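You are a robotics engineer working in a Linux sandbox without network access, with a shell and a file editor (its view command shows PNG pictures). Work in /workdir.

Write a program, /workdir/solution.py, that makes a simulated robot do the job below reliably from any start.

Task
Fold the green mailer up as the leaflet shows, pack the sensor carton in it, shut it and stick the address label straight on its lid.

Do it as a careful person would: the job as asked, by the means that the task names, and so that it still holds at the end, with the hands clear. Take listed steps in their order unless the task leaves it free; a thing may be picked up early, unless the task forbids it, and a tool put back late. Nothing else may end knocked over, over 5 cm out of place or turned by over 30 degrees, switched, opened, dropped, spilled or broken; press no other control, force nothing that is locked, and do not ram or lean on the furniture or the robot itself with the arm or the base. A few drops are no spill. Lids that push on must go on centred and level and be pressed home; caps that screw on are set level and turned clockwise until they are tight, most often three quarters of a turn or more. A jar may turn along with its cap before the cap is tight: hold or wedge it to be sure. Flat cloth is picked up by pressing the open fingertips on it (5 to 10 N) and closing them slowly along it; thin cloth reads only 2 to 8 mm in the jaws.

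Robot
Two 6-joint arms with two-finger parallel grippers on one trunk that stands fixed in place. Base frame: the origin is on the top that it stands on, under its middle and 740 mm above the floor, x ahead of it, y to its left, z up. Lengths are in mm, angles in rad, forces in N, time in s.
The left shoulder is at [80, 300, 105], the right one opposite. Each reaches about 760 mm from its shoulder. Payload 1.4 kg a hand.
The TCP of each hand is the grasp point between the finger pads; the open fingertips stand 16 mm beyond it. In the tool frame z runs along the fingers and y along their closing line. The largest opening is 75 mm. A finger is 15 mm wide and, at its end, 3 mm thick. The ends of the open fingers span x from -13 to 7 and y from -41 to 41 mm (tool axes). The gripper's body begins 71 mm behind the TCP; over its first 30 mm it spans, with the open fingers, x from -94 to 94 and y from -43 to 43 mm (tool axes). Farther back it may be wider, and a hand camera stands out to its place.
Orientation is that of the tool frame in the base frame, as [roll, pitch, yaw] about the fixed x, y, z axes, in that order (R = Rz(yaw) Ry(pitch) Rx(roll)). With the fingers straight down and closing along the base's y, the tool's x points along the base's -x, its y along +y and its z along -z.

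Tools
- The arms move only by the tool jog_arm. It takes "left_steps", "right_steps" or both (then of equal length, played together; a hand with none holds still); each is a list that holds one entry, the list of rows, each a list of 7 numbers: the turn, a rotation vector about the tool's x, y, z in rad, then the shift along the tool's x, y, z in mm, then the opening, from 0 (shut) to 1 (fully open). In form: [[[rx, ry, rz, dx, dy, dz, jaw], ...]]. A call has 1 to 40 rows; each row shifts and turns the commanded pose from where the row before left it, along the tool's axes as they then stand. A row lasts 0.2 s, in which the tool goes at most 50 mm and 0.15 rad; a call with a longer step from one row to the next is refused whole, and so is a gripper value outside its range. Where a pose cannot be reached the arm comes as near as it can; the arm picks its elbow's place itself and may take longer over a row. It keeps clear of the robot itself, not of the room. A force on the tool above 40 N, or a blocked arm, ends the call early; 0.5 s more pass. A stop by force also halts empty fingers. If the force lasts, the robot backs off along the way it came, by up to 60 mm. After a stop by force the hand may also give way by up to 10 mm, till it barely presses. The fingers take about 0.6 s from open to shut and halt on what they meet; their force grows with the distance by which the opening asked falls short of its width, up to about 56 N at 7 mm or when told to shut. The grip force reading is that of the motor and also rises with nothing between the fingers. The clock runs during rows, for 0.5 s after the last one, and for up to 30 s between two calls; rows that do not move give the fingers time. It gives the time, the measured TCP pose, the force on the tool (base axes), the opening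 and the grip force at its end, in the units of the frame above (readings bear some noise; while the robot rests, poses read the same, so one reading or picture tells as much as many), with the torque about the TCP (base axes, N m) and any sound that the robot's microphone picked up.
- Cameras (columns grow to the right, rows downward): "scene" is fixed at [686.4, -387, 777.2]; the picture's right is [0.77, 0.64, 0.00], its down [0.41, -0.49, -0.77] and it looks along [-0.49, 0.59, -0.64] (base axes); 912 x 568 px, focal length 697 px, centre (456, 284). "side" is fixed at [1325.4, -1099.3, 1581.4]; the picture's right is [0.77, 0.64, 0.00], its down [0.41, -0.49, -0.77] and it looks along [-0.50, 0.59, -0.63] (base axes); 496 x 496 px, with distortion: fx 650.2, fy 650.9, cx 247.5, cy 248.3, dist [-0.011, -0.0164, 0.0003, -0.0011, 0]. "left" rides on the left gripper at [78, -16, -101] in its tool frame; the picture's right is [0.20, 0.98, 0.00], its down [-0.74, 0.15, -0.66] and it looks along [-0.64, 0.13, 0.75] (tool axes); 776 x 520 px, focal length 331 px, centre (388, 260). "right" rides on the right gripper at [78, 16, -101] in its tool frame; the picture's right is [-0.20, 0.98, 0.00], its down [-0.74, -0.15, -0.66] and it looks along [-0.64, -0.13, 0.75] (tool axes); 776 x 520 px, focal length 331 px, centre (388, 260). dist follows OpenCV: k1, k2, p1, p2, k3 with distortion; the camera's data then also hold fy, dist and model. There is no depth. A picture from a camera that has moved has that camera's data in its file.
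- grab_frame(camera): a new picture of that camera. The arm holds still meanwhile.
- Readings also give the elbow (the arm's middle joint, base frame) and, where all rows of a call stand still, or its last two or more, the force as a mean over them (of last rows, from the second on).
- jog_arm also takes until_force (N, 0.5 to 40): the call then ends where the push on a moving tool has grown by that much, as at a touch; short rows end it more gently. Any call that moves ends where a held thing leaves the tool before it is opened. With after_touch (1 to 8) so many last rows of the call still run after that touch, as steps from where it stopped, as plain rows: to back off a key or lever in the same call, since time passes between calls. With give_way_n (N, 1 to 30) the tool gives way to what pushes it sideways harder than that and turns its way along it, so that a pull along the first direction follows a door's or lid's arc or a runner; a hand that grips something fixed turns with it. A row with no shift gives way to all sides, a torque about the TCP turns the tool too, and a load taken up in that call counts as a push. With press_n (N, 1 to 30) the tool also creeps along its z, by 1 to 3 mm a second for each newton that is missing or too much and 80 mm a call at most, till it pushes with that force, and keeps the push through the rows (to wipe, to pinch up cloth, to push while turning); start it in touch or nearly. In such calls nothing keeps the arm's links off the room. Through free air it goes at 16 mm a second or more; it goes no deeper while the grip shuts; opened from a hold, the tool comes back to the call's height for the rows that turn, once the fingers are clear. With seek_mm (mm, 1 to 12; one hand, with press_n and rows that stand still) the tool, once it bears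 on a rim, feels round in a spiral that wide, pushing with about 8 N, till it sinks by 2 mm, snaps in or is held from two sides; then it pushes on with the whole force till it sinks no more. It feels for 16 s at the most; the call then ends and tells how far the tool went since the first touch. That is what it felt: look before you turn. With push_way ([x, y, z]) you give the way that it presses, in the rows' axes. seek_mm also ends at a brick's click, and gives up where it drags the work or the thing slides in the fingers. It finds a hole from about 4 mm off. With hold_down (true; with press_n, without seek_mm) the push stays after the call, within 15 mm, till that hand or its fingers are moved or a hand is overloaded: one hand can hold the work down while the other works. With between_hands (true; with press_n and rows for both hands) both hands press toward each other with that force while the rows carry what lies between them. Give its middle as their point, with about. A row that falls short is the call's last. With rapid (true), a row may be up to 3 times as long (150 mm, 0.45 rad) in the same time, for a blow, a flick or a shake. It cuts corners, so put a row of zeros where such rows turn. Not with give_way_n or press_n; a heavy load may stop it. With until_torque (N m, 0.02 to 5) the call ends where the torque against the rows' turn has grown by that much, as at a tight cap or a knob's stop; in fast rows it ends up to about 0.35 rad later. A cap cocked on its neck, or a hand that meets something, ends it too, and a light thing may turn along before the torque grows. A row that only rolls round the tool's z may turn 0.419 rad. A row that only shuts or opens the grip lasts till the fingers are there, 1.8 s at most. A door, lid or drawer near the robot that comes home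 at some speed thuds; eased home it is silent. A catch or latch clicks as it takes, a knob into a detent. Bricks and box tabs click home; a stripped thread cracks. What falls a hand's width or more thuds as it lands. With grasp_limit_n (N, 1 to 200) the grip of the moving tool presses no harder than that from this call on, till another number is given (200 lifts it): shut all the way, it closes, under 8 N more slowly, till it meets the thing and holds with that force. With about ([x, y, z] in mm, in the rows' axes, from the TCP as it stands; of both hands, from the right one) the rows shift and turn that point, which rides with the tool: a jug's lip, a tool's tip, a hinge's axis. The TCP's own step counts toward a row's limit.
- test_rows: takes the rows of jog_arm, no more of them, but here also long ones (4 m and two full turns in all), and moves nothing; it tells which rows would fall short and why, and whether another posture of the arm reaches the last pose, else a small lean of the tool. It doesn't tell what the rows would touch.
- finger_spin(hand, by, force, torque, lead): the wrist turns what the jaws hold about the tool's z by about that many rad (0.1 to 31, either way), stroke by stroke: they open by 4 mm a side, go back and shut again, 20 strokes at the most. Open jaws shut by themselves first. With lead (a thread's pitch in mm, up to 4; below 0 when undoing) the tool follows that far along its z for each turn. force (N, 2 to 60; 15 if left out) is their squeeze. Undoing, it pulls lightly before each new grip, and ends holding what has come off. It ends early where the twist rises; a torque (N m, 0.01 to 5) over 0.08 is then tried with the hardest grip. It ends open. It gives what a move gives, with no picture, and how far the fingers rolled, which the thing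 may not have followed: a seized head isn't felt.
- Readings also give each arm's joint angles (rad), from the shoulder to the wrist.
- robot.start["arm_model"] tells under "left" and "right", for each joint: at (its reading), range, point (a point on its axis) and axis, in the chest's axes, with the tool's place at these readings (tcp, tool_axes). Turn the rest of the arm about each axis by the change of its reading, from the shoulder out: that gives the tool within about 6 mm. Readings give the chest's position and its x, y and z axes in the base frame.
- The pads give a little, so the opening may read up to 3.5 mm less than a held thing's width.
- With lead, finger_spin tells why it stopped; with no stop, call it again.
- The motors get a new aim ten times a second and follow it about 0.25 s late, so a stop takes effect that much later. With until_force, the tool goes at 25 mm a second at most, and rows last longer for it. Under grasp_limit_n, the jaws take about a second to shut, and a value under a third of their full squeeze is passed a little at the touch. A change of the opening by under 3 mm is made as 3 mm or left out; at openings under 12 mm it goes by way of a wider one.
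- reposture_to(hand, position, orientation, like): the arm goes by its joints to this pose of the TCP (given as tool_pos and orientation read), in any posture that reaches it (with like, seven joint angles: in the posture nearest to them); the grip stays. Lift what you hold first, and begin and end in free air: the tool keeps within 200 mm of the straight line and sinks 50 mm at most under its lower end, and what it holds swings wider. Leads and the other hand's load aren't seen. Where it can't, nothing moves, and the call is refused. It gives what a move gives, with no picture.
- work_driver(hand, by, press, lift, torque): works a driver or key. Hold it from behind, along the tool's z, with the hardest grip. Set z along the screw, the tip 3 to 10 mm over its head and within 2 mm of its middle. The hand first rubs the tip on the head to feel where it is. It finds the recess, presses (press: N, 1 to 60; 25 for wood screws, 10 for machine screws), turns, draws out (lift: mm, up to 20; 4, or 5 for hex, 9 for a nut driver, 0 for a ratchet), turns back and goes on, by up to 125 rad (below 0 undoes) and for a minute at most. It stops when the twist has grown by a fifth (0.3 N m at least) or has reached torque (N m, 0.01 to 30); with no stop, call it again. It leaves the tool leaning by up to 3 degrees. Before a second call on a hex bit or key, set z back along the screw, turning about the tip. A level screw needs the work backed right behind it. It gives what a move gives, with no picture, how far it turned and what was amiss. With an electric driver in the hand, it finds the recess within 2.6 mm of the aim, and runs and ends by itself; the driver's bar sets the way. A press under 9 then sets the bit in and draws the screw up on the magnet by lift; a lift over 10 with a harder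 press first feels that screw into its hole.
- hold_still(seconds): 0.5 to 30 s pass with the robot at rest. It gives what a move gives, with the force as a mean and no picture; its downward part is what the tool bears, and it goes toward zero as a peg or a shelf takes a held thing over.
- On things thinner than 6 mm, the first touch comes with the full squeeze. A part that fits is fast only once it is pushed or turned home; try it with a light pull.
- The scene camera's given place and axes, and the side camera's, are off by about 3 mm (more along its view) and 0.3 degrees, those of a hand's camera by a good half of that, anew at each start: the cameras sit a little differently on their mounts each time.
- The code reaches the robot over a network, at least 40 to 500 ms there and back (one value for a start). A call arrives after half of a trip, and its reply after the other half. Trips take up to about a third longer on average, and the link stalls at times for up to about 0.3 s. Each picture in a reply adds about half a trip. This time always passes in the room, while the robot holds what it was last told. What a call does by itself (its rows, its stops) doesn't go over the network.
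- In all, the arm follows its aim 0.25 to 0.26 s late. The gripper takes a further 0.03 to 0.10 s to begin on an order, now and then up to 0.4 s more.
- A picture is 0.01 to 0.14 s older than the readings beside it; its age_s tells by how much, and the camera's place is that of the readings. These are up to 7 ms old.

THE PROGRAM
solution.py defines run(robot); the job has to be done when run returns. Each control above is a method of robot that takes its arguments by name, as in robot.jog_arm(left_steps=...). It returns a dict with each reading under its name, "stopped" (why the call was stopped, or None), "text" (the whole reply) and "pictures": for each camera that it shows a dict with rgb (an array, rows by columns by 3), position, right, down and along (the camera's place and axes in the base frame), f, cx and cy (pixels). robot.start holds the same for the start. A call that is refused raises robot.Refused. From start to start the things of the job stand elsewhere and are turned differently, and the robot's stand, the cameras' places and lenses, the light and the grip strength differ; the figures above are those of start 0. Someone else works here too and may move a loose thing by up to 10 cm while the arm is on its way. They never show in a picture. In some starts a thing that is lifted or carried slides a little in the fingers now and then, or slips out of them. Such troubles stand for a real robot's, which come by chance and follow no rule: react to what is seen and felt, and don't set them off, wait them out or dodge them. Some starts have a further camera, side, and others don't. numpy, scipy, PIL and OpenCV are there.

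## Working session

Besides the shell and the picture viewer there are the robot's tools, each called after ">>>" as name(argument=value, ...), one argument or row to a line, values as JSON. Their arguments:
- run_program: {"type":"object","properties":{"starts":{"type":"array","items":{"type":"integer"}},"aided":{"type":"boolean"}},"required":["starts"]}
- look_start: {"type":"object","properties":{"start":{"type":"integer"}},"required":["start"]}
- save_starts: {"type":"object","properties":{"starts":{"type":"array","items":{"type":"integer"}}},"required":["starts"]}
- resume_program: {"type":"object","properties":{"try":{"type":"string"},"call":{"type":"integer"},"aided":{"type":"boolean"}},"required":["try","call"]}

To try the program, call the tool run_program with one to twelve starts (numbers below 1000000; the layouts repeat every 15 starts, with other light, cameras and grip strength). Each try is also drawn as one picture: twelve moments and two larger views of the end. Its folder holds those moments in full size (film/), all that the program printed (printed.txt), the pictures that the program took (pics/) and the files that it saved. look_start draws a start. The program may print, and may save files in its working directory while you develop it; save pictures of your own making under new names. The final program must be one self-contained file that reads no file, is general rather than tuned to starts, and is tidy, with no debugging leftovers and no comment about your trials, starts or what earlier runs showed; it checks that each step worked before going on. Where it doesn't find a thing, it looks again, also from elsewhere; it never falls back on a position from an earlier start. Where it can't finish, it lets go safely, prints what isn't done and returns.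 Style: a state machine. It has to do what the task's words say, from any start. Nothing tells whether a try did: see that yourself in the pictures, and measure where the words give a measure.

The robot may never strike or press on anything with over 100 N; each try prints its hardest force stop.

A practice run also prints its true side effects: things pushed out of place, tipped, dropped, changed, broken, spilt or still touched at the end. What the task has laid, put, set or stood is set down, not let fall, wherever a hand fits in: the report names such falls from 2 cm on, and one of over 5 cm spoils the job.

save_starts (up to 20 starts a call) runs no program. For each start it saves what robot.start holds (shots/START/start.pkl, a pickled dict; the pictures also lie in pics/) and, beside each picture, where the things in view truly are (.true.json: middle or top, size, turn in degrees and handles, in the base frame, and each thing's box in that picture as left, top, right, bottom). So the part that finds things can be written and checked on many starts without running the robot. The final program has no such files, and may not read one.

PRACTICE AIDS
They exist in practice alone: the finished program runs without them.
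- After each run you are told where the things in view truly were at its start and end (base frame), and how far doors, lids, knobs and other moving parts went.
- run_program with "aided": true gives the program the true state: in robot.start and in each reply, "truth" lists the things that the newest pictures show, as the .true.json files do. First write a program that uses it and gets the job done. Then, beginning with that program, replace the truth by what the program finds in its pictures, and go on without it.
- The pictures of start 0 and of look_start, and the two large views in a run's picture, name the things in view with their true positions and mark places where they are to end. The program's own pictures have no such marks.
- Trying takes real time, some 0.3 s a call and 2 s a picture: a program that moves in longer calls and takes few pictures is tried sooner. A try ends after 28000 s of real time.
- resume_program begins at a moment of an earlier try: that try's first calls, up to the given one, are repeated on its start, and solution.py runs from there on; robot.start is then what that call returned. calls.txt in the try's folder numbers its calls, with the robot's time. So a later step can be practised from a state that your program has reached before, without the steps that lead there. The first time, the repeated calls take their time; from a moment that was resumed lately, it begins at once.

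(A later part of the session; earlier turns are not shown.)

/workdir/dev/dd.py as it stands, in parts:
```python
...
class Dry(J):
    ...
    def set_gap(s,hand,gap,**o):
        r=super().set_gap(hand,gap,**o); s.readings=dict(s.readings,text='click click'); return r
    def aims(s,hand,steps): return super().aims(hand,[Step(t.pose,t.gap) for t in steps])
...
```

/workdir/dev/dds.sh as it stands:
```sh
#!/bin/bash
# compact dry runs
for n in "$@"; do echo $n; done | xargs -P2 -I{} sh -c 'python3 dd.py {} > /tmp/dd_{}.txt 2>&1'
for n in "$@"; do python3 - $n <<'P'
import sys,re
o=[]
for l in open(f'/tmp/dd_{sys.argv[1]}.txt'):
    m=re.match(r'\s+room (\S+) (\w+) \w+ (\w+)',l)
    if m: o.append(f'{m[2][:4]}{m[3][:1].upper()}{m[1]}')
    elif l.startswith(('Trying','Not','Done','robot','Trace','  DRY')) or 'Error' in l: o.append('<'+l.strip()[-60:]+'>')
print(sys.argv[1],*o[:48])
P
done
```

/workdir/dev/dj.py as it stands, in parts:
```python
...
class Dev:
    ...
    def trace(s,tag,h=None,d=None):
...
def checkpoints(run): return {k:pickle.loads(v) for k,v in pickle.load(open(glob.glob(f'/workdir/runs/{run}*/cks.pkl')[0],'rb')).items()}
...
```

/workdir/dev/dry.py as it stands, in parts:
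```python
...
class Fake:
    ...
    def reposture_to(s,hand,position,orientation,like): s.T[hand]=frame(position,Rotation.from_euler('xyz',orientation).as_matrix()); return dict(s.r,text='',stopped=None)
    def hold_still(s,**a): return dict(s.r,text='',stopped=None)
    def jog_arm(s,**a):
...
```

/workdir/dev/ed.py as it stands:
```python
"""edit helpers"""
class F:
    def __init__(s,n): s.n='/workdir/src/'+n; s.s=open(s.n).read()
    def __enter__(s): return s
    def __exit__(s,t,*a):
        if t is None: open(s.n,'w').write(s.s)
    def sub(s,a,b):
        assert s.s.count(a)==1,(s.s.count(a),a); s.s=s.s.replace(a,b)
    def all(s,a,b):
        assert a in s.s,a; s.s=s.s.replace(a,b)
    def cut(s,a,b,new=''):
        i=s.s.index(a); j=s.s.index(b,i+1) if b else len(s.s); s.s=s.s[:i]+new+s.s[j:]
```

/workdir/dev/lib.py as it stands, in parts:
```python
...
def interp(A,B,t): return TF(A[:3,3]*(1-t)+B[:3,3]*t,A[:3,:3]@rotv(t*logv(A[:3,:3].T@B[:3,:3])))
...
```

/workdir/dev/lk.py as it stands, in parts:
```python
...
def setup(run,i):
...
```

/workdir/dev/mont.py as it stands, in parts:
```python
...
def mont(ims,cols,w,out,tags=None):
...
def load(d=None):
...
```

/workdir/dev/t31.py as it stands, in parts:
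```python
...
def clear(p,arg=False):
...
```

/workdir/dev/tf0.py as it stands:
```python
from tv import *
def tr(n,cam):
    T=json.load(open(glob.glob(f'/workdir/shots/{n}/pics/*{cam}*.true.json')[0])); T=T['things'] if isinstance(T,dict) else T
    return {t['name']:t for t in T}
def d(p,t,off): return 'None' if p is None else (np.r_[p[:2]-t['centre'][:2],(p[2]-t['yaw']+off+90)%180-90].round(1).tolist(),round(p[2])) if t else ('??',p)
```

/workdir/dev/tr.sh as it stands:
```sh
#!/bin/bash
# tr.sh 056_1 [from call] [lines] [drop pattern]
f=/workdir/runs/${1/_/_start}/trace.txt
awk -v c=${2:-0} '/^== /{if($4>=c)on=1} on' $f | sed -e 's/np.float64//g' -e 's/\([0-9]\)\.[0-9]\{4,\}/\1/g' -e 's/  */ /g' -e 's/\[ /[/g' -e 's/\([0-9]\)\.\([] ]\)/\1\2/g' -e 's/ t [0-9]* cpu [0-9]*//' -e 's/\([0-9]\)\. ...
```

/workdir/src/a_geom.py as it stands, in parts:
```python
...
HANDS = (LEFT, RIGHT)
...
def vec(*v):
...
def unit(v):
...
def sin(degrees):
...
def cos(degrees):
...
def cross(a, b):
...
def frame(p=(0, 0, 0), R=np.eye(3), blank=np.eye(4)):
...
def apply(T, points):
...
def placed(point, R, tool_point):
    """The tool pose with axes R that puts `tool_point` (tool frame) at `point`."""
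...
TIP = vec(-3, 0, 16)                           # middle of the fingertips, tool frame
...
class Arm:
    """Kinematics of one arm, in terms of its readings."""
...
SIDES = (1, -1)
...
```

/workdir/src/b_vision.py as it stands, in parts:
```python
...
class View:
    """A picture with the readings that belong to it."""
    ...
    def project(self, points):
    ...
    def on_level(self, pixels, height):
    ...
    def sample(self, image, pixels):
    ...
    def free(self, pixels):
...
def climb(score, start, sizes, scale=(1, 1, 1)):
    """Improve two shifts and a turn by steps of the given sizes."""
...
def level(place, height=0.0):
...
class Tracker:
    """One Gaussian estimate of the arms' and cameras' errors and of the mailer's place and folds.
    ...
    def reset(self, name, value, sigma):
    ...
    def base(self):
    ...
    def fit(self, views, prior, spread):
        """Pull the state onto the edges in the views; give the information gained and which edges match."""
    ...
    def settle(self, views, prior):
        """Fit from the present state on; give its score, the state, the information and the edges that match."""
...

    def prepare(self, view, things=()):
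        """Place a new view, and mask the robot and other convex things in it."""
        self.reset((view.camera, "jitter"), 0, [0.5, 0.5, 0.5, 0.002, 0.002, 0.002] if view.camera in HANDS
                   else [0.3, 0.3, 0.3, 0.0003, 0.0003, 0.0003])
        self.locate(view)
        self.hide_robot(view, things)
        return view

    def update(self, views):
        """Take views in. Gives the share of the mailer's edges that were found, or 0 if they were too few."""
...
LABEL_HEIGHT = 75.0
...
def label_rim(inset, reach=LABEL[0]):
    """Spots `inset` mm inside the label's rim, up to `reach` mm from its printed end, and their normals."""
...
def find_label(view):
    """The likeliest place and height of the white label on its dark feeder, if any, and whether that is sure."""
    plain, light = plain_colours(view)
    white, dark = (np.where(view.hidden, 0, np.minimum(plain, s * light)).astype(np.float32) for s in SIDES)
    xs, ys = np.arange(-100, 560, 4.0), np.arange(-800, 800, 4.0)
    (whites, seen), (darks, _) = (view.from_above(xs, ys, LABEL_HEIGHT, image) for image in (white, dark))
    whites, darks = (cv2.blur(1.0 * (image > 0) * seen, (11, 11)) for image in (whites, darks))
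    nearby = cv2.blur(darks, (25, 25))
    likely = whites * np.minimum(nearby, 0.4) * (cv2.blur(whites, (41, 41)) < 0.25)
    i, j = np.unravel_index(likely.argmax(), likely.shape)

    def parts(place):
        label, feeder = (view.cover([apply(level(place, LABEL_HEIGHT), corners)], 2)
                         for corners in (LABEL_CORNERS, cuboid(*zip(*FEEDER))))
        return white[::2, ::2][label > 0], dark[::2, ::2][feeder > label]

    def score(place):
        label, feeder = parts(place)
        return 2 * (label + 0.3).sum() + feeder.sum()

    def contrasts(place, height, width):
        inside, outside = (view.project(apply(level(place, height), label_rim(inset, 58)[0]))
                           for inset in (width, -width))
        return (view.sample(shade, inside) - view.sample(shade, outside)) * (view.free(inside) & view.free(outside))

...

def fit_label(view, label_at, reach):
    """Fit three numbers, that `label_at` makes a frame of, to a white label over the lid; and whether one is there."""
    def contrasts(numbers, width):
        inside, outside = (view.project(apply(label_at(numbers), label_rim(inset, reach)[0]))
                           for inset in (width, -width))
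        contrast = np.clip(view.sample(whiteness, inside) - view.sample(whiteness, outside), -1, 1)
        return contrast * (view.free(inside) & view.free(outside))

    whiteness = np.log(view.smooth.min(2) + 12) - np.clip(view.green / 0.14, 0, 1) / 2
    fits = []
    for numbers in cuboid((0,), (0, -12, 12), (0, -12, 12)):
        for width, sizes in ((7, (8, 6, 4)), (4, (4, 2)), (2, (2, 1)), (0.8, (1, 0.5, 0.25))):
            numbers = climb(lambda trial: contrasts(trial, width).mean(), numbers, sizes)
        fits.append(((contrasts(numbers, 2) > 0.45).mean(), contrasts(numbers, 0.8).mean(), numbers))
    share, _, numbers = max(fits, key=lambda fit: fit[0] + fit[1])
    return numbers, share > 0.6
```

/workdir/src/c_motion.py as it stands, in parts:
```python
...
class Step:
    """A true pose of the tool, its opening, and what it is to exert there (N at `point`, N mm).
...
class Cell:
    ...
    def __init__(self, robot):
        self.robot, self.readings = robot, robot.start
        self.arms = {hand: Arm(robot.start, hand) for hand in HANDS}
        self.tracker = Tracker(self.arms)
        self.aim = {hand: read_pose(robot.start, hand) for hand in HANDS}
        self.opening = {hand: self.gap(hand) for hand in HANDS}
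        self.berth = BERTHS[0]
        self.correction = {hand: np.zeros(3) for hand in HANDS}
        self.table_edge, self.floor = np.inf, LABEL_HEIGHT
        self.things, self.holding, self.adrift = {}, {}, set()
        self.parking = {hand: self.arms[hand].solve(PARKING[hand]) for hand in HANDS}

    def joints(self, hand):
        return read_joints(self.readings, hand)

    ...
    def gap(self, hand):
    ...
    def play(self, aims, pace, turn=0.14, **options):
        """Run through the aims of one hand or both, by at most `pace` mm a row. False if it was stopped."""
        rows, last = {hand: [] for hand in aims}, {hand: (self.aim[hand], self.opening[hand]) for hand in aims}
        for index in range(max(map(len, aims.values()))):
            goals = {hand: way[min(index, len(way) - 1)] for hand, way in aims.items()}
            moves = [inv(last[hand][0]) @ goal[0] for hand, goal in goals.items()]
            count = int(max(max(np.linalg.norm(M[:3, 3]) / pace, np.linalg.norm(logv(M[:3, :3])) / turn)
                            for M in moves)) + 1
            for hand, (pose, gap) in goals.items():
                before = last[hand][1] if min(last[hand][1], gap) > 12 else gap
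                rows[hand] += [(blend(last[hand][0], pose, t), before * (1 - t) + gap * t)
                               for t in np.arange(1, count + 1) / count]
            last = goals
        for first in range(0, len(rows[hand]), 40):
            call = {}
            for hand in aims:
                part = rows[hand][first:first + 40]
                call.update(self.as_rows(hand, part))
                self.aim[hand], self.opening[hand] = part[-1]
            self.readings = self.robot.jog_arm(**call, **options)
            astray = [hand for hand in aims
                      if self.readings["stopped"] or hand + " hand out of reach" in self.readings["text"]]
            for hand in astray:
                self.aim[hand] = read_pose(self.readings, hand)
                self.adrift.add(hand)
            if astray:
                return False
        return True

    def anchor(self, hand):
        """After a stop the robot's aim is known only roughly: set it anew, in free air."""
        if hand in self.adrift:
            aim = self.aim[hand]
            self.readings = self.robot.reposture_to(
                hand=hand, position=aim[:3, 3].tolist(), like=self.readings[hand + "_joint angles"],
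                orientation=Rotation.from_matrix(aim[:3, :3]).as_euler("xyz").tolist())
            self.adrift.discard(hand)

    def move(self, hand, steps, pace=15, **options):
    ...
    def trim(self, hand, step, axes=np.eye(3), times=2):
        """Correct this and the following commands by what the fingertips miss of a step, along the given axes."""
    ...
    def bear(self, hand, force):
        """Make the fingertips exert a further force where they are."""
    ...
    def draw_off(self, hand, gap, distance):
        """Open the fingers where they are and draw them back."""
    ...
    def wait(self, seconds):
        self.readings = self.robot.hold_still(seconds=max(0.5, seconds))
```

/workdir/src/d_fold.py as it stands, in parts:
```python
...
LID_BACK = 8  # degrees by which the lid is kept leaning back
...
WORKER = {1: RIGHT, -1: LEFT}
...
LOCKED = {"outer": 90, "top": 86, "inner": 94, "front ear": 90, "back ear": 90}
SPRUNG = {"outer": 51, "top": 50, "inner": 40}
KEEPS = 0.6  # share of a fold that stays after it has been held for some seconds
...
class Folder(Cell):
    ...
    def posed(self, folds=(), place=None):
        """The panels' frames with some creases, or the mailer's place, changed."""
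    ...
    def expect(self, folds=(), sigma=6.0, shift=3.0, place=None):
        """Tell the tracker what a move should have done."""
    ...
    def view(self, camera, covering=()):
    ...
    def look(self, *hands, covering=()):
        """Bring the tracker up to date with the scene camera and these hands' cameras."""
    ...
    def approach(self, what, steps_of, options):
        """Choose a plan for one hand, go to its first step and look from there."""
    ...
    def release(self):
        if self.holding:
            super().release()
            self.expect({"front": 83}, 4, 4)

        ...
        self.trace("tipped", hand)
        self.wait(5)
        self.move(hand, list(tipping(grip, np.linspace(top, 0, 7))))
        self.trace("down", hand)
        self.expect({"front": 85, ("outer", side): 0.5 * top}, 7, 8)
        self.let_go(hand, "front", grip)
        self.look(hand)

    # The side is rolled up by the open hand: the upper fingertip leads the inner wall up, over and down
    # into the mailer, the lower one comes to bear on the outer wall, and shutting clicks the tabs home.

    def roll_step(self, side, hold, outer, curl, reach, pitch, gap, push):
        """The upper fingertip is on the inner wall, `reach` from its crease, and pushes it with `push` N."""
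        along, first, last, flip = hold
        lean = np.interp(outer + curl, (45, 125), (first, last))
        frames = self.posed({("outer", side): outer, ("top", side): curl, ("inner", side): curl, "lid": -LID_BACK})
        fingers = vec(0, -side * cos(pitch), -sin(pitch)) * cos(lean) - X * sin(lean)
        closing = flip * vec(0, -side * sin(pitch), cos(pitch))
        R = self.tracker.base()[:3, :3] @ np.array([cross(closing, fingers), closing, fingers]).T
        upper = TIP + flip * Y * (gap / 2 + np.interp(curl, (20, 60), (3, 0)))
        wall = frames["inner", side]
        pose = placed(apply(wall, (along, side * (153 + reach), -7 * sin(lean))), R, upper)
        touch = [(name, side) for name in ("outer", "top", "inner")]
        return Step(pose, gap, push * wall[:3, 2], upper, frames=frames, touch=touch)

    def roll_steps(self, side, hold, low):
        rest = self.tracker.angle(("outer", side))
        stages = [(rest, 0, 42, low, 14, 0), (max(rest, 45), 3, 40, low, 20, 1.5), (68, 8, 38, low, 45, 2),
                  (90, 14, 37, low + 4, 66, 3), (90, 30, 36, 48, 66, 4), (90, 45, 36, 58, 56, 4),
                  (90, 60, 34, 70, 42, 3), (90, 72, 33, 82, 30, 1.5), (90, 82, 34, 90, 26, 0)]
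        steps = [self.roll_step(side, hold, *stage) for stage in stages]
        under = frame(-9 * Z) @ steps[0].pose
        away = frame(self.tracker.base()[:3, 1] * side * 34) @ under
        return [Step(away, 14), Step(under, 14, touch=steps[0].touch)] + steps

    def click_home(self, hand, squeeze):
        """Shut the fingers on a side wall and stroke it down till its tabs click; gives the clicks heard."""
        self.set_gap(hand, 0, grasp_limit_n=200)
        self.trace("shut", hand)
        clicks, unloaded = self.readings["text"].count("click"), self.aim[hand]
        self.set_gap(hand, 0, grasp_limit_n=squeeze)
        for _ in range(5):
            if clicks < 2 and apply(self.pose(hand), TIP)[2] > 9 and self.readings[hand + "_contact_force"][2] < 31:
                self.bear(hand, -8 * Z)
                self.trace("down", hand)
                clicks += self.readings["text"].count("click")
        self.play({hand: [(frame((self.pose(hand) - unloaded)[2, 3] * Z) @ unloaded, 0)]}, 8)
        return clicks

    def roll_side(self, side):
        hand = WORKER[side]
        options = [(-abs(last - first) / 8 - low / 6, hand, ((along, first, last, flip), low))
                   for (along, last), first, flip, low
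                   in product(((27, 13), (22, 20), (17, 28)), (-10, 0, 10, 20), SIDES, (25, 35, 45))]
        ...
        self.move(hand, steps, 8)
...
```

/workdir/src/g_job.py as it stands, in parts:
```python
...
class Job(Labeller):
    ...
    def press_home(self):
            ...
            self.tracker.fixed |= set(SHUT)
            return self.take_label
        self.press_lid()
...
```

View /workdir/v/m.png

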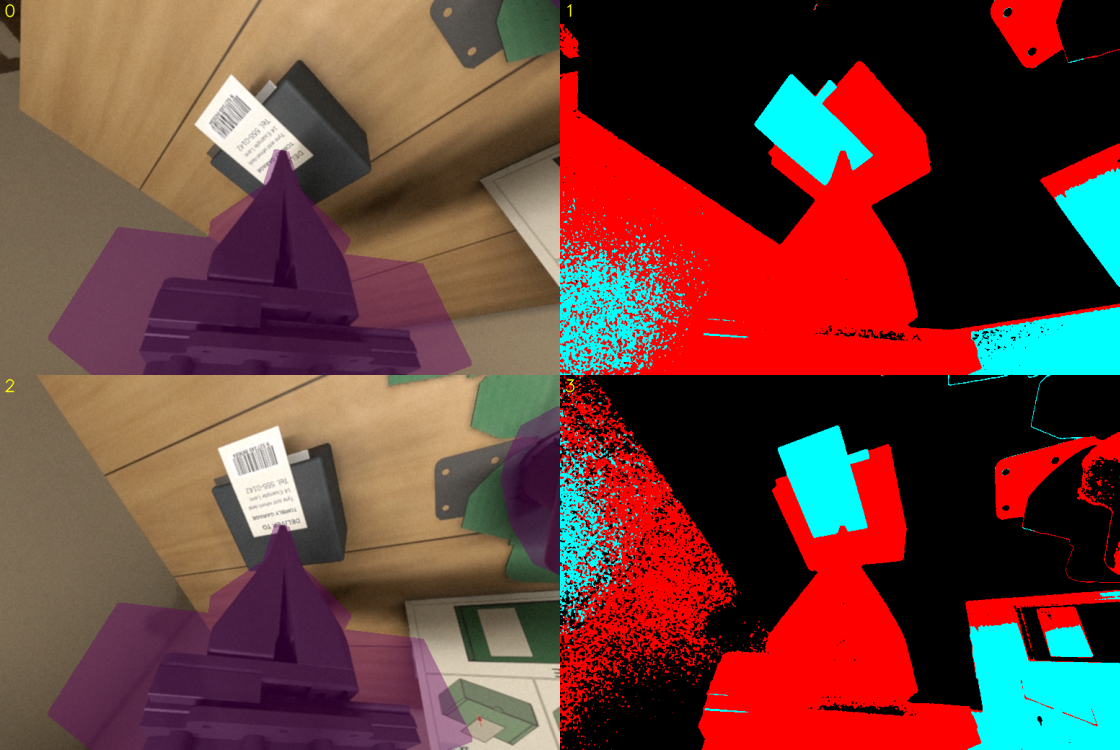

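```bash
cd /workdir/dev; export OMP_NUM_THREADS=1; python3 - <<'E'
from ed import F
with F('c_motion.py') as f:
    f.sub('''        self.robot, self.readings = robot, robot.start
''','''        self.robot, self.readings, self.clicks = robot, robot.start, 0
''')
    f.sub('''    def joints(self, hand):
''','''    def take_in(self, readings):
        self.readings = readings
        self.clicks += readings["text"].count("click")

    def joints(self, hand):
''')
    f.sub('self.readings = self.robot.jog_arm(**call, **options)','self.take_in(self.robot.jog_arm(**call, **options))')
    f.sub('self.readings = self.robot.reposture_to(','self.take_in(self.robot.reposture_to(')
    f.sub('.as_euler("xyz").tolist())\n','.as_euler("xyz").tolist()))\n')
    f.sub('self.readings = self.robot.hold_still(seconds=max(0.5, seconds))','self.take_in(self.robot.hold_still(seconds=seconds))')
with F('b_vision.py') as f:
    f.sub('''    def prepare(self, view, things=()):
''','''    def likeliest(self, views, choices):
        """Of several sets of folds, the one that fits the views best."""
        def score(folds):
            self.x = prior.copy()
            for name, angle in folds.items():
                self[name][0] = angle
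            return self.settle(views, self.x.copy())[0]

        prior = self.x.copy()
        best, self.x = max(choices, key=score), prior
        return best

    def prepare(self, view, things=()):
''')
    f.sub('''    i, j = np.unravel_index(likely.argmax(), likely.shape)

    def parts(place):''','''    peaks = np.argwhere((likely > 0.08) & (likely == cv2.dilate(likely, np.ones((25, 25)))))
    peaks = sorted(peaks, key=lambda peak: -likely[tuple(peak)])[:4]

    def parts(place):''')
    f.cut('    def contrasts(place, height, width):','def fit_label','''    def matching(place):
        return min((part > 0).sum() / ((part != 0).sum() + 1) for part in parts(place))

    def contrasts(place, height, width):
        inside, outside = (view.project(apply(level(place, height), label_rim(inset, 58)[0]))
                           for inset in (width, -width))
        return (view.sample(shade, inside) - view.sample(shade, outside)) * (view.free(inside) & view.free(outside))

    def on_rim(place, height):
        place = vec(*view.on_level(view.project(vec(*place[:2], LABEL_HEIGHT)), height)[:2], place[2])
        for width, sizes in ((4, (4, 2)), (2, (2, 1)), (0.8, (1, 0.5, 0.25))):
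            place = climb(lambda trial: contrasts(trial, height, width).mean(), place, sizes)
        return place, height

    def fitted(rough):
        steep = unit(view.pose[:3, 3] - (*rough[:2], LABEL_HEIGHT))[2] > sin(45)
        errors = range(-15, 16, 2) if view.camera in HANDS and steep else [0]
        place, height = max((on_rim(rough, LABEL_HEIGHT + error) for error in errors),
                            key=lambda fit: contrasts(*fit, 0.8).mean())
        rim = contrasts(place, height, 2.5)
        share = (rim > 0.6).sum() / max((rim != 0).sum(), 0.85 * len(rim))
        return matching(rough) > 0.5 and share > 0.87 and (steep or view.camera not in HANDS), share, vec(*place, height)

    shade = np.log(view.smooth.min(2) + 12)
    places = [max((climb(score, vec(xs[i], ys[j], yaw), (16, 12, 8, 8, 4)) for yaw in range(-180, 180, 45)), key=score)
              for i, j in peaks]
    sure, share, place = max((fitted(place) for place in places if matching(place) > 0.4),
                             key=lambda fit: fit[:2], default=(False, 0, None))
    return (place if share > 0.4 else None), sure


''')
with F('d_fold.py') as f:
    f.sub('self.expect({"front": 83}, 4, 4)','self.expect({"front": min(80, self.tracker.angle("front"))}, 5, 4)')
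    f.sub('SPRUNG = {"outer": 51, "top": 50, "inner": 40}','SPRUNG = {"outer": 52, "top": 50, "inner": 60, "front ear": 86, "back ear": 85}')
    f.cut('    # The side is rolled up by the open hand','','''    # The side is rolled up by the open hand: the upper fingertip leads the inner wall up, over and down
    # into the mailer, the lower one comes to bear on the outer wall, and shutting clicks the tabs home.
    # They only go home if the narrow top is well creased, so the fingertip presses close to it on the way.

    def roll_step(self, side, hold, outer, top, inner, reach, pitch, gap, push):
        """The upper fingertip is on the inner wall, `reach` from its crease, and pushes it with `push` N."""
        along, first, last, flip = hold
        curl = top + inner
        lean = np.interp(outer + curl / 2, (45, 125), (first, last))
        frames = self.posed({("outer", side): outer, ("top", side): top, ("inner", side): inner, "lid": -LID_BACK})
        fingers = vec(0, -side * cos(pitch), -sin(pitch)) * cos(lean) - X * sin(lean)
        closing = flip * vec(0, -side * sin(pitch), cos(pitch))
        R = self.tracker.base()[:3, :3] @ np.array([cross(closing, fingers), closing, fingers]).T
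        upper = TIP + flip * Y * (gap / 2 + np.interp(curl, (40, 120), (3, 0)))
        wall = frames["inner", side]
        pose = placed(apply(wall, (along, side * (153 + reach), -7 * sin(lean))), R, upper)
        touch = [(name, side) for name in ("outer", "top", "inner")]
        return Step(pose, gap, push * wall[:3, 2], upper, frames=frames, touch=touch)

    def roll_steps(self, side, hold, low, depth=42):
        rest, outward = self.tracker.angle(("outer", side)), self.tracker.base()[:3, 1] * side
        step = partial(self.roll_step, side, hold)
        if self.tracker.angle(("inner", side)) < 25:
            first = step(rest, 0, 0, 42, low, 14, 0)
            under = frame(-9 * Z) @ first.pose
            lifting = [Step(frame(34 * outward) @ under, 14), Step(under, 14, touch=first.touch), first,
                       step(max(rest, 45), 3, 3, 40, low, 20, 1.5), step(68, 8, 8, 38, low, 45, 2),
                       step(90, 14, 14, 37, low + 4, 66, 3), step(90, 35, 25, 34, 48, 66, 4),
                       step(90, 55, 30, 28, 58, 50, 5)]
        else:  # a side that has sprung back is curled: the lower fingertip stands it up
            first = step(90, 30, 30, 54, 38, 75, 0)
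            lifting = [Step(frame(55 * outward - 8 * Z) @ first.pose, 75, touch=first.touch), first,
                       step(90, 60, 40, 36, 56, 50, 1)]
        return lifting + [step(90, 85, 20, 17, 64, 33, 8), step(90, 95, 28, 20, 72, 30, 7),
                          step(90, 95, 48, 28, 82, 28, 4), step(90, 92, 70, depth, 90, 24, 0)]

    def click_home(self, hand, squeeze, clicks):
        """Shut the fingers on a side wall and stroke it down, till so many clicks have been heard."""
        self.set_gap(hand, 0, grasp_limit_n=200)
        self.trace("shut", hand)
        unloaded = self.aim[hand]
        if self.gap(hand) < 15:
            self.set_gap(hand, 0, grasp_limit_n=squeeze)
            for _ in range(5):
                if (self.clicks < clicks and apply(self.pose(hand), TIP)[2] > 8
                        and self.readings[hand + "_contact_force"][2] < 28):
                    self.bear(hand, -8 * Z)
                    self.trace("down", hand)
            self.play({hand: [(frame((self.pose(hand) - unloaded)[2, 3] * Z) @ unloaded, 0)]}, 8)
        self.draw_off(hand, 24, 0)

    def roll_side(self, side):
        hand, clicks = WORKER[side], self.clicks + 2
        options = [(-abs(last - first) / 8 - low / 6, hand, ((along, first, last, flip), low))
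                   for (along, last), first, flip, low
                   in product(((27, 13), (22, 20), (17, 28)), (-10, 0, 10, 20), SIDES, (25, 35, 45))]
        hand, details = self.approach("roll up a side", partial(self.roll_steps, side), options)
        self.move(hand, self.roll_steps(side, *details)[:-3], 8)
        self.trace("creased", hand)
        for squeeze, depth in ((16, 42), (22, 50), (28, 42)):
            if self.clicks < clicks:
                steps = self.roll_steps(side, *details, depth)
                self.move(hand, steps[-3:], 8)
                self.trim(hand, steps[-1])
                self.trace("rolled", hand)
                self.click_home(hand, squeeze, clicks)
        self.draw_off(hand, 24, 75)
        self.play({hand: [(frame(self.tracker.base()[:3, 1] * side * 80) @ self.aim[hand], 24)]}, 20)
        locked, sprung = ({(name, side): angle for name, angle in state.items()} for state in (LOCKED, SPRUNG))
        self.expect(locked, 3, 3)
        if self.clicks >= clicks or self.tracker.likeliest([self.view(hand), self.view("scene")], [locked, sprung]) is locked:
            self.tracker.fixed |= set(locked)
        else:
            self.expect(sprung, 7, 0)
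        self.look(hand)
''')
E
sed -i "s/r=super().set_gap(hand,gap,\*\*o); s.readings=dict(s.readings,text='click click'); return r/s.clicks+=2; return super().set_gap(hand,gap,**o)/" dd.py; grep -n "self.wait(" ../src/*.py | grep -o 'wait([^)]*)' | sort -u | tr '\n' ' '; cat t56.py | head -20
cat > t63.py <<'E'
from lk import *
import re
for k in (0,1,2,3,4,5,6,7,8,11):
    tr=open(f'/workdir/runs/060_start{k}/trace.txt').read(); out=[]
    for m in list(re.finditer(r'roll up a side.*? ([lr]) \[(?:.|\n)*?look (\d+)',tr))[:2]:
        side=1 if m[1]=='r' else -1; t,V,T=setup(f'060_{k}',int(m[2])); L,S=({(n,side):a for n,a in s.items()} for s in (LOCKED,SPRUNG))
        for n,a in L.items(): t.reset(n,a,3)
        x=t.x.copy(); sc=[]
        for f in (L,S):
            t.x=x.copy()
            for n,a in f.items(): t[n][0]=a
            sc.append(t.settle(V,t.x.copy())[0])
        out.append(f"{m[1]} true outer {T[('right' if side>0 else 'left')+' outer wall']['now']:.0f} locked-sprung {sc[0]-sc[1]:.0f}")
    print(k,out)
E
python3 t63.py
```

```text
wait(3) wait(4) wait(5) wait(6) wait(7) wait(8) wait(9) wait(seconds) from t54 import *
from tf0 import tr
import b_vision,re,inspect
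src=inspect.getsource(b_vision.find_label).replace("    return (place if","    global info; info=f'{likely[i,j]:.2f} w{int(whole)} m{matching:.2f} c{(contrasts(place,2.5)>0.6).mean():.2f}'\n    return (place if")
exec(src,b_vision.__dict__)
def rep(tag,v,t):
    b_vision.info='-'; p,s=b_vision.find_label(v); vis=v.free(v.project(vec(*t['centre'][:2],75)[None]))[0]
    if p is None:
        if vis: print(tag,'MISS',b_vision.info)
        return
    e=p[:2]-t['centre'][:2]; ok=np.linalg.norm(e)<70
    print(tag,('SURE ' if s else '')+('true' if ok else 'FALSE'),e.round() if ok else p[:2].round(),round(p[2]),b_vision.info)
if __name__=='__main__':
 if sys.argv[1]=='s':
  for n in range(15):
    S=pickle.load(open(f'/workdir/shots/{n}/start.pkl','rb')); arms={h:Arm(S,h) for h in HANDS}; t=Tracker(arms); v=t.prepare(View('scene',S['pictures']['scene'],S)); T={}
    for cam in('scene','left','right'): T.update(tr(n,cam))
    rep(f's{n}',v,T.get('address label',dict(centre=[110,565])))
 else:
  for run in sys.argv[1:]:
0 ['l true outer 90 locked-sprung 68', 'r true outer 51 locked-sprung -103']
1 ['l true outer 90 locked-sprung 33', 'l true outer 90 locked-sprung 60']
2 ['l true outer 52 locked-sprung -19', 'l true outer 32 locked-sprung -0']
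3 ['l true outer 90 locked-sprung 57', 'r true outer 90 locked-sprung 39']
4 ['l true outer 90 locked-sprung 24', 'r true outer 90 locked-sprung 57']
5 ['l true outer 52 locked-sprung -45', 'l true outer 32 locked-sprung 6']
6 ['l true outer 90 locked-sprung 103', 'r true outer 90 locked-sprung 38']
7 ['l true outer 90 locked-sprung 32', 'r true outer 90 locked-sprung 64']
8 ['l true outer 90 locked-sprung 70', 'r true outer 90 locked-sprung 34']
11 ['l true outer 90 locked-sprung 101', 'r true outer 90 locked-sprung 38']
```

```bash
cd /workdir/dev; export OMP_NUM_THREADS=1; python3 - <<'E'
from ed import F
with F('b_vision.py') as f:
    f.cut('    def likeliest(','    def prepare(','''    def beats(self, views, folds):
        """Whether the estimate fits the views clearly better than it would with these other folds."""
        prior = self.x.copy()
        score, self.x = self.settle(views, prior)[0], prior.copy()
        for name, angle in folds.items():
            self[name][0] = angle
        rival, self.x = self.settle(views, self.x.copy())[0], prior
        return score > rival + 14

''')
with F('d_fold.py') as f:
    f.sub('self.tracker.likeliest([self.view(hand), self.view("scene")], [locked, sprung]) is locked','self.tracker.beats([self.view(hand), self.view("scene")], sprung)')
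E
cat > t56.py <<'E'
from lk import *
from tf0 import tr
from collections import Counter
C=Counter()
def rep(tag,v,t):
    t0=time.process_time(); p,s=find_label(v); vis=v.free(v.project(vec(*t['centre'][:2],75)[None]))[0]; C['cpu']+=time.process_time()-t0; C['n']+=1
    if p is None: C['miss' if vis else 'none']+=1; vis and print(tag,'MISS',end='; '); return
    e=p[:2]-t['centre'][:2]; ok=np.linalg.norm(e)<25; k=('SURE ' if s else '')+('true' if ok else 'FALSE'); C[k]+=1
    if k!='SURE true': print(tag,k,end='; ')
for n in range(15):
    S=pickle.load(open(f'/workdir/shots/{n}/start.pkl','rb')); arms={h:Arm(S,h) for h in HANDS}; t=Tracker(arms); v=t.prepare(View('scene',S['pictures']['scene'],S)); T={}
    for cam in('scene','left','right'): T.update(tr(n,cam))
    rep(f's{n}',v,T.get('address label',dict(centre=[110,565])))
print(); print(C); C.clear()
for k in (0,1,2,3,4,5,6,7,8,11):
    L=mont.load(f'060_{k}'); K=checkpoints(f'060_start{k}'); ks=sorted(K); lab=[K[c]['truth'] for c in ks if 'address label' in K[c]['truth']][0]['address label']
    t=K[0]['d']['tracker']; idx=[i for i in range(1,len(L)) if L[i]['call']<ks[1]+1 and L[i]['cam']!='scene']
    for i in idx: rep(f'{k}#{i}',t.prepare(View(L[i]['cam'],L[i]['pic'],L[i]['r'])),lab)
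    for c in ks:
        if K[c]['state']=='take_label':
            i=[i for i in range(len(L)) if L[i]['call']>c][0]; rep(f'{k}#{i}T',K[c]['d']['tracker'].prepare(View(L[i]['cam'],L[i]['pic'],L[i]['r'])),lab)
print(); print(C)
E
python3 t56.py & ./dds.sh 0 2 11; wait
```

```text
s6 true; 
Counter({'n': 15, 'none': 8, 'cpu': 6.5739563489999995, 'SURE true': 6, 'true': 1})
0#11 MISS; 0#15 MISS; 1#2 MISS; 1#10 MISS; 2#9 MISS; 3#2 MISS; 3#8 MISS; 4#10 MISS; 4#12 MISS; 5#12 true; 5#14 FALSE; 5#16 true; 6#15 MISS; 7#14 MISS; 7#16 MISS; 8#2 FALSE; 8#6 true; 8#12 MISS; 11#12 true; 
Counter({'n': 102, 'none': 69, 'cpu': 41.302974432000006, 'SURE true': 14, 'miss': 13, 'true': 4, 'FALSE': 2})
0 slidB20 liftF10 dragM0 foldF3 holdB4 raisB16 takeM6 foldB4 takeM11 foldE6 foldE4 takeM9 foldE6 foldE4 tipM17 takeM11 rollA4 tipM15 takeM5 rollA4 packC1 creaW1 foldT6 takeL13 pinL10 presL14 <Done.> <robot s 641.6 cpu 43>
2 slidB13 liftF12 liftF13 dragM11 foldF1 holdB5 raisB14 takeM2 foldB8 takeM7 foldE6 foldE3 takeM8 foldE6 foldE3 tipM11 takeM7 rollA4 tipM15 takeM1 rollA4 packC1 creaW1 foldT6 takeL14 pinL11 presL12 <Done.> <robot s 644.8000000000001 cpu 65>
11 slidB8 liftF11 liftF13 dragM7 foldF2 holdB4 raisB14 takeM5 foldB6 takeM7 foldE6 foldE3 takeM9 foldE6 foldE3 tipM14 takeM7 rollA4 tipM16 takeM1 rollA4 packC1 creaW1 foldT6 takeL14 pinL11 presL12 <Done.> <robot s 662.0 cpu 54>
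```

```bash
cd /workdir/dev; for k in 3 4 6 7 8; do echo "--$k"; grep -E 'TEXT.*(blocked|reach|thud|limit|left the)' -B1 -A1 ../runs/060_start$k/trace.txt | sed 's/np.float64//g; s/  */ /g' | grep -v '^--' | cut -c1-140 | head -7; done; c=$(grep '^== pack_carton' ../runs/060_start4/trace.txt | head -1 | awk '{print $4}'); ./tr.sh 060_4 $c 34 '^ around|^ gripped' | cut -c1-140; cat ../src/e_pack.py
```

```text
--3
 pinched l [ 83.1 -23.3 -5.6] F[-0. -1. 15.] gap 64.4/12 | [334. 234. -28.] 0 c48
 TEXT 49 stopped in row 20 (left hand): the arm was blocked (hand on something outside); the commanded pose is now the measured one []
 swung l [ 72.5 -22.2 26.4] F[-2. 2. 7.] gap 48.8/10 FR=52 | [329. 236. -27.] 0 c49
--4
--6
--7
--8
 pinched l [79.1 -1.5 -8.1] F[ 1. -0. 16.] gap 68.8/12 | [324. 227. -6.] 0 c73
 TEXT 74 stopped in row 20 (left hand): the arm was blocked (hand on something outside); the commanded pose is now the measured one []
 swung l [65.6 -3.5 23.3] F[0. 1. 2.] gap 50.0/3 FR=62 | [316. 229. -8.] 1 c74
== lock_sides call 345
== pack_carton call 345 carton [219 160 16] yaw -90 tilt 0 z [0, 32]
 found the carton scene pics 98 98 [120 -110 90 ] true ([127, -106, 16], 90)
 pack the carton (-15,1,-90,8,-4) l [224 112 76] F[1 0 1] gap 75/0 | [348 5 -179]
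 look 100 l 155/170 1s err [-5 0 0] LI+5
 over (([1.,13,4]),True_) l [11 -1 94 ] F[2 -2 0] gap 54/28 | [348 5 -179]
 down l [0 2 28] F[1 -1 0] gap 54/28 | [348 5 -179]
 look 102 l 247/307 2s err [-5 0 0] LI+7
== pack_carton call 367 carton [0 -1 19] yaw -90 tilt 0 z [3, 35]
 found the carton left pics 104 104 [343 2 90] true ([348, 6, 19], 91)
== fold_flaps call 367 carton [0 -1 19] yaw -90 tilt 0 z [3, 35]
 wings (28,) | [348 5 -179]
 together l [-59 -111 136] F[1 1 0] gap 23/0 | [347 8 -180]
 r [-60 109 138] F[1 0 1] gap 23/0 | [347 8 -180]
 together l [-57 -112 135] F[-1 2 0] gap 1/58 w+=2 | [347 8 -179]
 r [-60 109 138 ] F[-1 0 0] gap 1/58 w+=2 | [347 8 -179]
 together l [-2 -94 136] F[3 -1 0] gap 1/58 w+=144 | [350 -24 -152]
 r [-59 57 139] F[0 0 1] gap 1/58 w+=144 | [350 -24 -152]
 together l [-58 -78 137 ] F[-2 0 0] gap 1/59 w+=88 w-=-2 | [351 -28 -178]
 r [-29 113 138] F[-1 -2 0] gap 1/59 w+=88 w-=-2 | [351 -28 -178]
 together l [-58 -80 137] F[0 -1 0] gap 16/0 w+=87 | [351 -27 -178]
 r [-29 113 139 ] F[0 1 1] gap 1/58 w+=87 | [351 -27 -178]
 together l [-58 -79 137 ] F[-2 1 0] gap 1/58 w+=87 w-=-2 | [351 -27 -178]
 r [-29 113 139] F[0 0 1] gap 1/58 w+=87 w-=-2 | [351 -27 -178]
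 together l [-26 -49 138] F[-1 2 -1] gap 1/58 w+=86 w-=84 | [353 -27 -179]
 r [-29 113 139 ] F[0 1 1] gap 1/58 w+=86 w-=84 | [353 -27 -179]
 together l [-37 -68 137] F[0 1 0] gap 1/58 w+=86 w-=49 | [354 -26 -179]
 r [-29 113 139 ] F[-1 0 1] gap 1/58 w+=86 w-=49 | [354 -26 -179]
 leans l [1 -100 113] F[-1 -1 9] gap 1/58 w+=85 LI=27 w-=47 | [353 -27 -179]
 look 108 r 324/333 1s err [-5 -1 0] LI+3
 look 110 r 407/413 1s err [-4 0 0] w-+3
 fold the tuck flap (1,32,47,1) r [-42 32 205] F[0 0 0] gap 56/0 w+=85 LI=27 w-=47 | [352 -27 -179]
 tuck 6 r 44 f 2 r [-13 32 195] F[2 0 2] gap 55/0 w+=85 LI=27 w-=47 TU=6 | [351 -27 -180]
 tuck 9 r 44 f 3 r [-11 32 194] F[3 -1 3] gap 55/0 w+=85 LI=27 w-=47 TU=9 | [351 -27 -180]
from d_fold import *


# ---------------------------------------------------------------- packing and shutting

STOP = 27     # degrees: the lid, when a half-bent wing stands on its side wall
FOLDED = 150  # degrees: the tuck flap, pinched onto the lid
LEAN = 45     # degrees between the fingers and the wing that they lead down
SHUT = {"lid": 91, "tuck": 89, **{wing: 89 for wing in WINGS.values()}}


class Packer(Folder):
    """Ways to pack the carton and to shut the lid over it."""

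    def note_carton(self, place):
        self.carton = place
        self.things["carton"] = apply(level(place), block(CARTON_CORNERS[0], CARTON_CORNERS[-1]))

    def carton_steps(self, lean, flip, turn, tilt, shift, slip=0.0):
        """The carton goes in tilted, so that the hand keeps off the open lid."""
        hold = placed((0, 0, 19), attitude(vec(sin(lean), 0, -cos(lean)), flip * X), TIP)
        goal = self.tracker.base() @ frame((shift, 0, CARD + CARTON[1] / 2 * sin(tilt)), rot(Y, tilt) @ rot(Z, turn))
        start, end = level(self.carton) @ hold, goal @ frame(-slip * X) @ hold
        lifted, over = frame(78 * Z) @ start, frame(goal[:3, 2] * 74) @ end
        touch = ["carton", "base"]
        return [Step(frame(55 * Z) @ start, 75), Step(start, 75, touch=touch),
                *(Step(blend(lifted, over, t), CARTON[1], touch=touch) for t in np.linspace(0, 1, 6)),
                Step(end, CARTON[1] + 5, frames=self.posed({"lid": -14}), touch=touch)]

    def carry(self, hand, steps, pace):
        self.move(hand, [Step(step.pose) for step in steps], pace)
        if not 47 < self.gap(hand) < 62:
            raise Failed("the carton is not in the fingers")

    def pack(self):
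        options = [(-abs(lean) / 10 - abs(tilt - 9) / 2, hand, (lean, flip, turn, tilt, shift))
                   for hand, lean, flip, turn, tilt, shift
                   in product(HANDS, (0, 15, -15), SIDES, (90, -90), (5, 8, 11), (-8, -4, 0, 4))]
        hand, details = self.approach("pack the carton", self.carton_steps, options)
        self.tracker.hide_robot(self.views[0])
        place, sure = fit_carton(self.views[0], level, [self.carton])
        if not sure or np.abs(place - self.carton).max() > 20:
            raise Failed("the carton is not where it was")
        self.note_carton(place)
        steps = self.carton_steps(*details)
        self.move(hand, steps[:1])
        self.trim(hand, steps[0])
        self.move(hand, steps[1:2], 12)
        self.set_gap(hand, 0, grasp_limit_n=30)
        self.trace("gripped", hand)
        del self.things["carton"]
        try:
            self.carry(hand, steps[2:-1], 20)
            held = self.pose(hand) @ inv(steps[1].pose) @ level(place)
            self.look(hand, covering=[apply(held, CARTON_CORNERS * 1.2)])
            self.tracker.hide_robot(self.views[0])
            slip, sure = fit_carton(self.views[0], lambda n: held @ frame((n[0], 0, n[1] / 2), rot(Y, n[2] / 2)),
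                                    [np.zeros(3)])
            self.trace("over", hand, (slip, sure))
            *_, over, down = self.carton_steps(*details, slip[0] * sure)
            self.carry(hand, [over], 10)
            self.trim(hand, over)
            self.carry(hand, [down], 10)
            self.trace("down", hand)
            if self.pose(hand)[2, 3] > down.pose[2, 3] + 22:
                raise Failed("the carton caught on a wall")
        except Failed:
            if self.gap(hand) > 20:
                self.move(hand, [Step(step.pose) for step in steps[-2:0:-1]])
                self.draw_off(hand, 75, 55)
            raise
        self.draw_off(hand, CARTON[1] + 6, 70)
        self.riders["carton"] = apply(level(vec(0, 0, 90), CARD), CARTON_CORNERS)
        self.expect(shift=4)
        self.look(hand)

    # The flaps of the lid spring back too far to enter by themselves. The first hand bends its wing far over,
    # so that it stays nearly square. The second leans the lid on its own half-bent wing while the first folds
    # the tuck flap onto the lid; then it bends that wing square, and both lead the lid down.

    def wing_step(self, hand, lean, folds, place=None, gap=0.0, back=0.0, push=0.0):
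        wing, frames = WINGS[hand], self.posed(folds, place)
        step = self.grip_step(wing, ((-192, wing[1] * 110), wing[1] * lean, wing[1]), frames, gap, force=-push * Z)
        step.pose = step.pose @ frame(-back * Z)
        step.point = apply(inv(step.pose), apply(frames["lid"], (-188, wing[1] * 77, 0)))
        return step

    def wing_phases(self, first, turn):
        """Runs of steps for both hands, each with the seconds to wait after it.

        The mailer is swung aside by `turn` while the first wing is bent farthest.
        """
        second, side, start = opposite(first), WINGS[first][1], self.tracker["base"].copy()
        rests, goal = [self.tracker.angle(WINGS[hand]) for hand in (first, second)], self.station(-25 * side)

        def stage(angles, moved=1.0, swung=0.0, gaps=(0, 0), back=0.0, lean=25):
            folds = {"lid": 0, "tuck": -8, WINGS[first]: angles[0], WINGS[second]: angles[1]}
            place = start + (goal - start) * moved + side * swung * turn * Z
            return paired({first: self.wing_step(first, 26, folds, place, gaps[0], back),
                           second: self.wing_step(second, lean, folds, place, gaps[1], back)})

        over = ((30, 0.2, 0), (60, 0.5, 0.1), (86, 0.8, 0.4), (112, 1, 0.7), (130, 1, 0.9), (144, 1, 1))
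        return [([stage(rests, 0, 0, (24, 24), 40), stage(rests, 0, 0, (24, 24))], 0),
                ([stage(rests, 0)], 0),
                ([stage((max(angle, rests[0]), 0), moved, swung) for angle, moved, swung in over], 6),
                ([stage((115, 0), 1, 0.7), stage((95, 0), 1, 0.3), stage((84, 0))], 0),
                ([stage((84, 0), gaps=(0, 16), lean=lean) for lean in (25, 25, 25, LEAN)], 0),
                ([stage((84, 0), lean=LEAN)], 0),
                ([stage((84, angle), lean=LEAN) for angle in (25, 50, 70, 86)], 3),
                ([stage((84, angle), lean=LEAN) for angle in (66, 48)], 0)]

    def together(self, stages, pace, **options):
        if not self.play({hand: self.aims(hand, [stage[hand] for stage in stages]) for hand in HANDS}, pace, **options):
            raise Failed("the hands were stopped at the lid")
        self.trace("together", LEFT)
        self.trace("", RIGHT)
        if any(stages[-1][hand].gap == 0 and not 1 < self.gap(hand) < 6 for hand in HANDS):
            raise Failed("a wing is not in the fingers")

    def crease_wings(self, first):
        """Ends with the second hand still gripping its wing."""
        def stages_of(turn):
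            return [stage for stages, _ in self.wing_phases(first, turn) for stage in stages]

        _, details = self.choose("crease the wings", stages_of, [(-turn / 5, None, (turn,)) for turn in (22, 28, 34)])
        self.trace("wings", None, details)
        for hand in HANDS:
            self.arrive(hand, [stages_of(*details)[0][hand]])
        for stages, seconds in self.wing_phases(first, *details):
            self.together(stages, 12, grasp_limit_n=GRIP)
            if seconds:
                self.wait(seconds)
        self.draw_off(first, 20, 45)
        self.expect({"lid": 0, "tuck": 0, WINGS[first]: 82, WINGS[opposite(first)]: 48}, 5, 5,
                    self.station(-25 * WINGS[first][1]))

    def lean_lid(self, hand):
        self.move(hand, [self.wing_step(hand, LEAN, {"lid": lid, WINGS[hand]: 47}, push=8)
                         for lid in (0, 10, 20, STOP + 2)], 8)
        self.trace("leans", hand)
        self.expect({"lid": STOP}, 3, 4)
        self.holding[hand] = self.aim[hand], 20
        self.look(opposite(hand))

    def straddle(self, aim, folds, reach, gap, push=0.0, down=0.0, tilt=None):
        """One fingertip is on the tuck flap, `reach` from its crease, and pushes it; the other is over the lid."""
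        side, across, lean, flip = aim
        frames, slope = self.posed(folds), folds["lid"] + folds["tuck"]
        tilt = max(0, slope - folds["tuck"] / 2 - 92) if tilt is None else tilt
        R = self.tracker.base()[:3, :3] @ rot(Y, tilt)
        along, closing = R @ vec(0, -side * sin(lean), -cos(lean)), R @ (flip * X)
        front = TIP + flip * Y * (gap / 2 + np.interp(slope - tilt, (60, 120), (3, 0)))
        point = apply(frames["tuck"], (-225 - reach, side * across, 0)) + R @ Z * 6 * sin(lean)
        return Step(placed(point, np.array([cross(closing, along), closing, along]).T, front), gap,
                    push * frames["tuck"][:3, 2] - down * Z, front, frames=frames, touch=["lid", "tuck"])

    def pushing_tuck(self, aim, angle, push=0.0):
        return self.straddle(aim, {"lid": self.tracker.angle("lid"), "tuck": angle},
                             np.interp(angle, (0, 90), (41, 37)), np.interp(angle, (70, 105), (56, 50)), push)

    def pinching_tuck(self, aim, folds, down):
        return self.straddle(aim, folds, 35, 70 * cos(folds["tuck"] / 2) + 4, down=down)

    def tuck_steps(self, *aim):
        rest, lid = self.tracker.angle("tuck"), self.tracker.angle("lid")
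        steps = [self.pushing_tuck(aim, angle) for angle in (rest - 30, *np.linspace(rest, 105, 4))]
        steps[0].frames = self.posed()
        return steps + [self.pinching_tuck(aim, {"lid": lid, "tuck": angle}, 2) for angle in (125, FOLDED)]

    def fold_tuck(self, hand):
        """The fingertip follows the flap round, pushing the harder the less it gives; then the fingers pinch it."""
        side = WINGS[hand][1]
        options = [(lean + across, hand, (side, across, lean, side)) for across, lean in product((25, 32), (43, 47))]
        _, aim = self.approach("fold the tuck flap", self.tuck_steps, options)
        steps = self.tuck_steps(*aim)
        self.trim(hand, steps[0])
        crease = frame((225, 0, -CARD / 2)) @ inv(self.posed()["lid"])
        angle, push = self.tracker.angle("tuck"), 2.0
        for _ in range(24):
            step = self.pushing_tuck(aim, angle + 12, push)
            self.move(hand, [step], 8, grasp_limit_n=GRIP)
            along, _, out = apply(crease @ self.pose(hand), step.point)
            gained = np.degrees(np.arctan2(out, -along)) + 5 - angle
            angle += max(0, gained)
            push = np.clip(push + (11 - gained) / 8, 1, 12)
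            self.trace("tuck %.0f r %.0f f %.1f" % (angle, np.hypot(along, out), push), hand)
            if angle > 102:
                break
        else:
            raise Failed("the tuck flap did not give")
        steps[-2].force = step.force / 2
        self.move(hand, steps[-2:], 8)
        self.trace("pinched", hand)
        self.expect({"tuck": FOLDED}, 6, 2)
        return aim

    def lowering_stages(self, first, aim):
        second = opposite(first)

        def stage(lid, wing, down, push=0.0, gap=0.0, back=0.0):
            folds = {"lid": lid, "tuck": FOLDED, WINGS[second]: wing}
            return paired({first: self.pinching_tuck(aim, folds, down),
                           second: self.wing_step(second, LEAN, folds, None, gap, back, push)})

        return [stage(STOP, 47, 2, 2), stage(STOP, 62, 2, 1), stage(STOP, 78, 2, 1), stage(STOP, 93, 2, 1), stage(29, 93, 3, 1),
                stage(31, 91, 5, 2), stage(37, 90, 5, 2), *(stage(37, 90, 5, 0, 16, back) for back in (0, 0, 0, 50))]

    def bearing_on_lid(self, aim, lid, tilt, gap, push):
        """The fingertip that was over the lid pushes it down; the other one is off the flap."""
        step = self.straddle(aim, {"lid": lid, "tuck": 100}, 35, gap, down=push, tilt=tilt)
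        side, across, lean, flip = aim
        step.point = TIP - flip * Y * gap / 2
        point = apply(step.frames["lid"], (-190, side * across, 0)) + 6 * sin(lean) * Z
        step.pose = placed(point, step.pose[:3, :3], step.point)
        return step

    def shutting_steps(self, aim):
        """The pinch is eased as the lid sinks, which lets the flap out behind the front wall. Then the hand
        rocks back about the fingertip on the lid, and that presses it home."""
        return ([self.pinching_tuck(aim, {"lid": lid, "tuck": tuck}, push)
                 for lid, tuck, push in ((48, FOLDED, 5), (58, 146, 6), (66, 137, 6), (73, 124, 6))],
                [self.bearing_on_lid(aim, *stage) for stage in
                 ((74, 30, 39, 6), (75, 17, 44, 6), (78, 5, 50, 6), (84, 5, 52, 7), (92, 5, 54, 8))])

    def shut_lid(self, first, aim):
        stages = self.lowering_stages(first, aim)
        del self.holding[opposite(first)]
        self.together(stages[:7], 8)
        self.together(stages[7:], 10)
        sinking, pressing = self.shutting_steps(aim)
        self.move(first, sinking, 6)
        self.trace("sunk", first)
        self.trim(first, sinking[-1], np.eye(3)[2:])
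        self.trace("trimmed", first)
        self.move(first, pressing[:3], 5, turn=0.07)
        self.trace("rocked", first)
        self.move(first, pressing[3:], 5)
        self.trace("down", first)
        self.riders.clear()
        self.bear_and_leave(first, pressing[-1])

    def bear_and_leave(self, hand, step):
        self.bear(hand, -10 * Z)
        self.trace("pressed", hand)
        self.wait(8)
        self.correction[hand][:] = 0
        self.move(hand, [Step(frame(height * Z) @ step.pose, step.gap) for height in (8, 45)], 8)
        self.trace("off", hand)
        self.expect(SHUT, 3, 4)
        self.look(hand)

    def closing_steps(self, heading, pitch, roll):
        R, lid = self.tracker.base()[:3, :3] @ aimed(180 + heading, pitch, roll), self.tracker.angle("lid")
        steps = []
        for angle, push in [(lid - 15, 0), *((angle, 6) for angle in np.linspace(lid, 92, 4))]:
            frames = self.posed({"lid": angle, "tuck": 90})
            steps.append(Step(self.touching("lid", (-205, 0), R, frames), force=-push * Z,
                              frames=self.posed({"lid": max(angle, lid)}), touch=["lid", "tuck"]))
        return steps

    def press_lid(self):
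        options = [(pitch / 10 - heading / 10, hand, (WINGS[hand][1] * heading, pitch, WINGS[hand][1] * roll))
                   for hand, heading, pitch, roll in product(HANDS, (0, 30), (85, 70, 55), (180, 135, -135))]
        hand, details = self.approach("press the lid home", self.closing_steps, options)
        steps = self.closing_steps(*details)
        self.move(hand, steps, 6)
        self.trace("down", hand)
        self.bear_and_leave(hand, steps[-1])
```

```bash
mkdir -p /workdir/bak/03; cp /workdir/src/*.py /workdir/bak/03/
```

```text
(no output)
```

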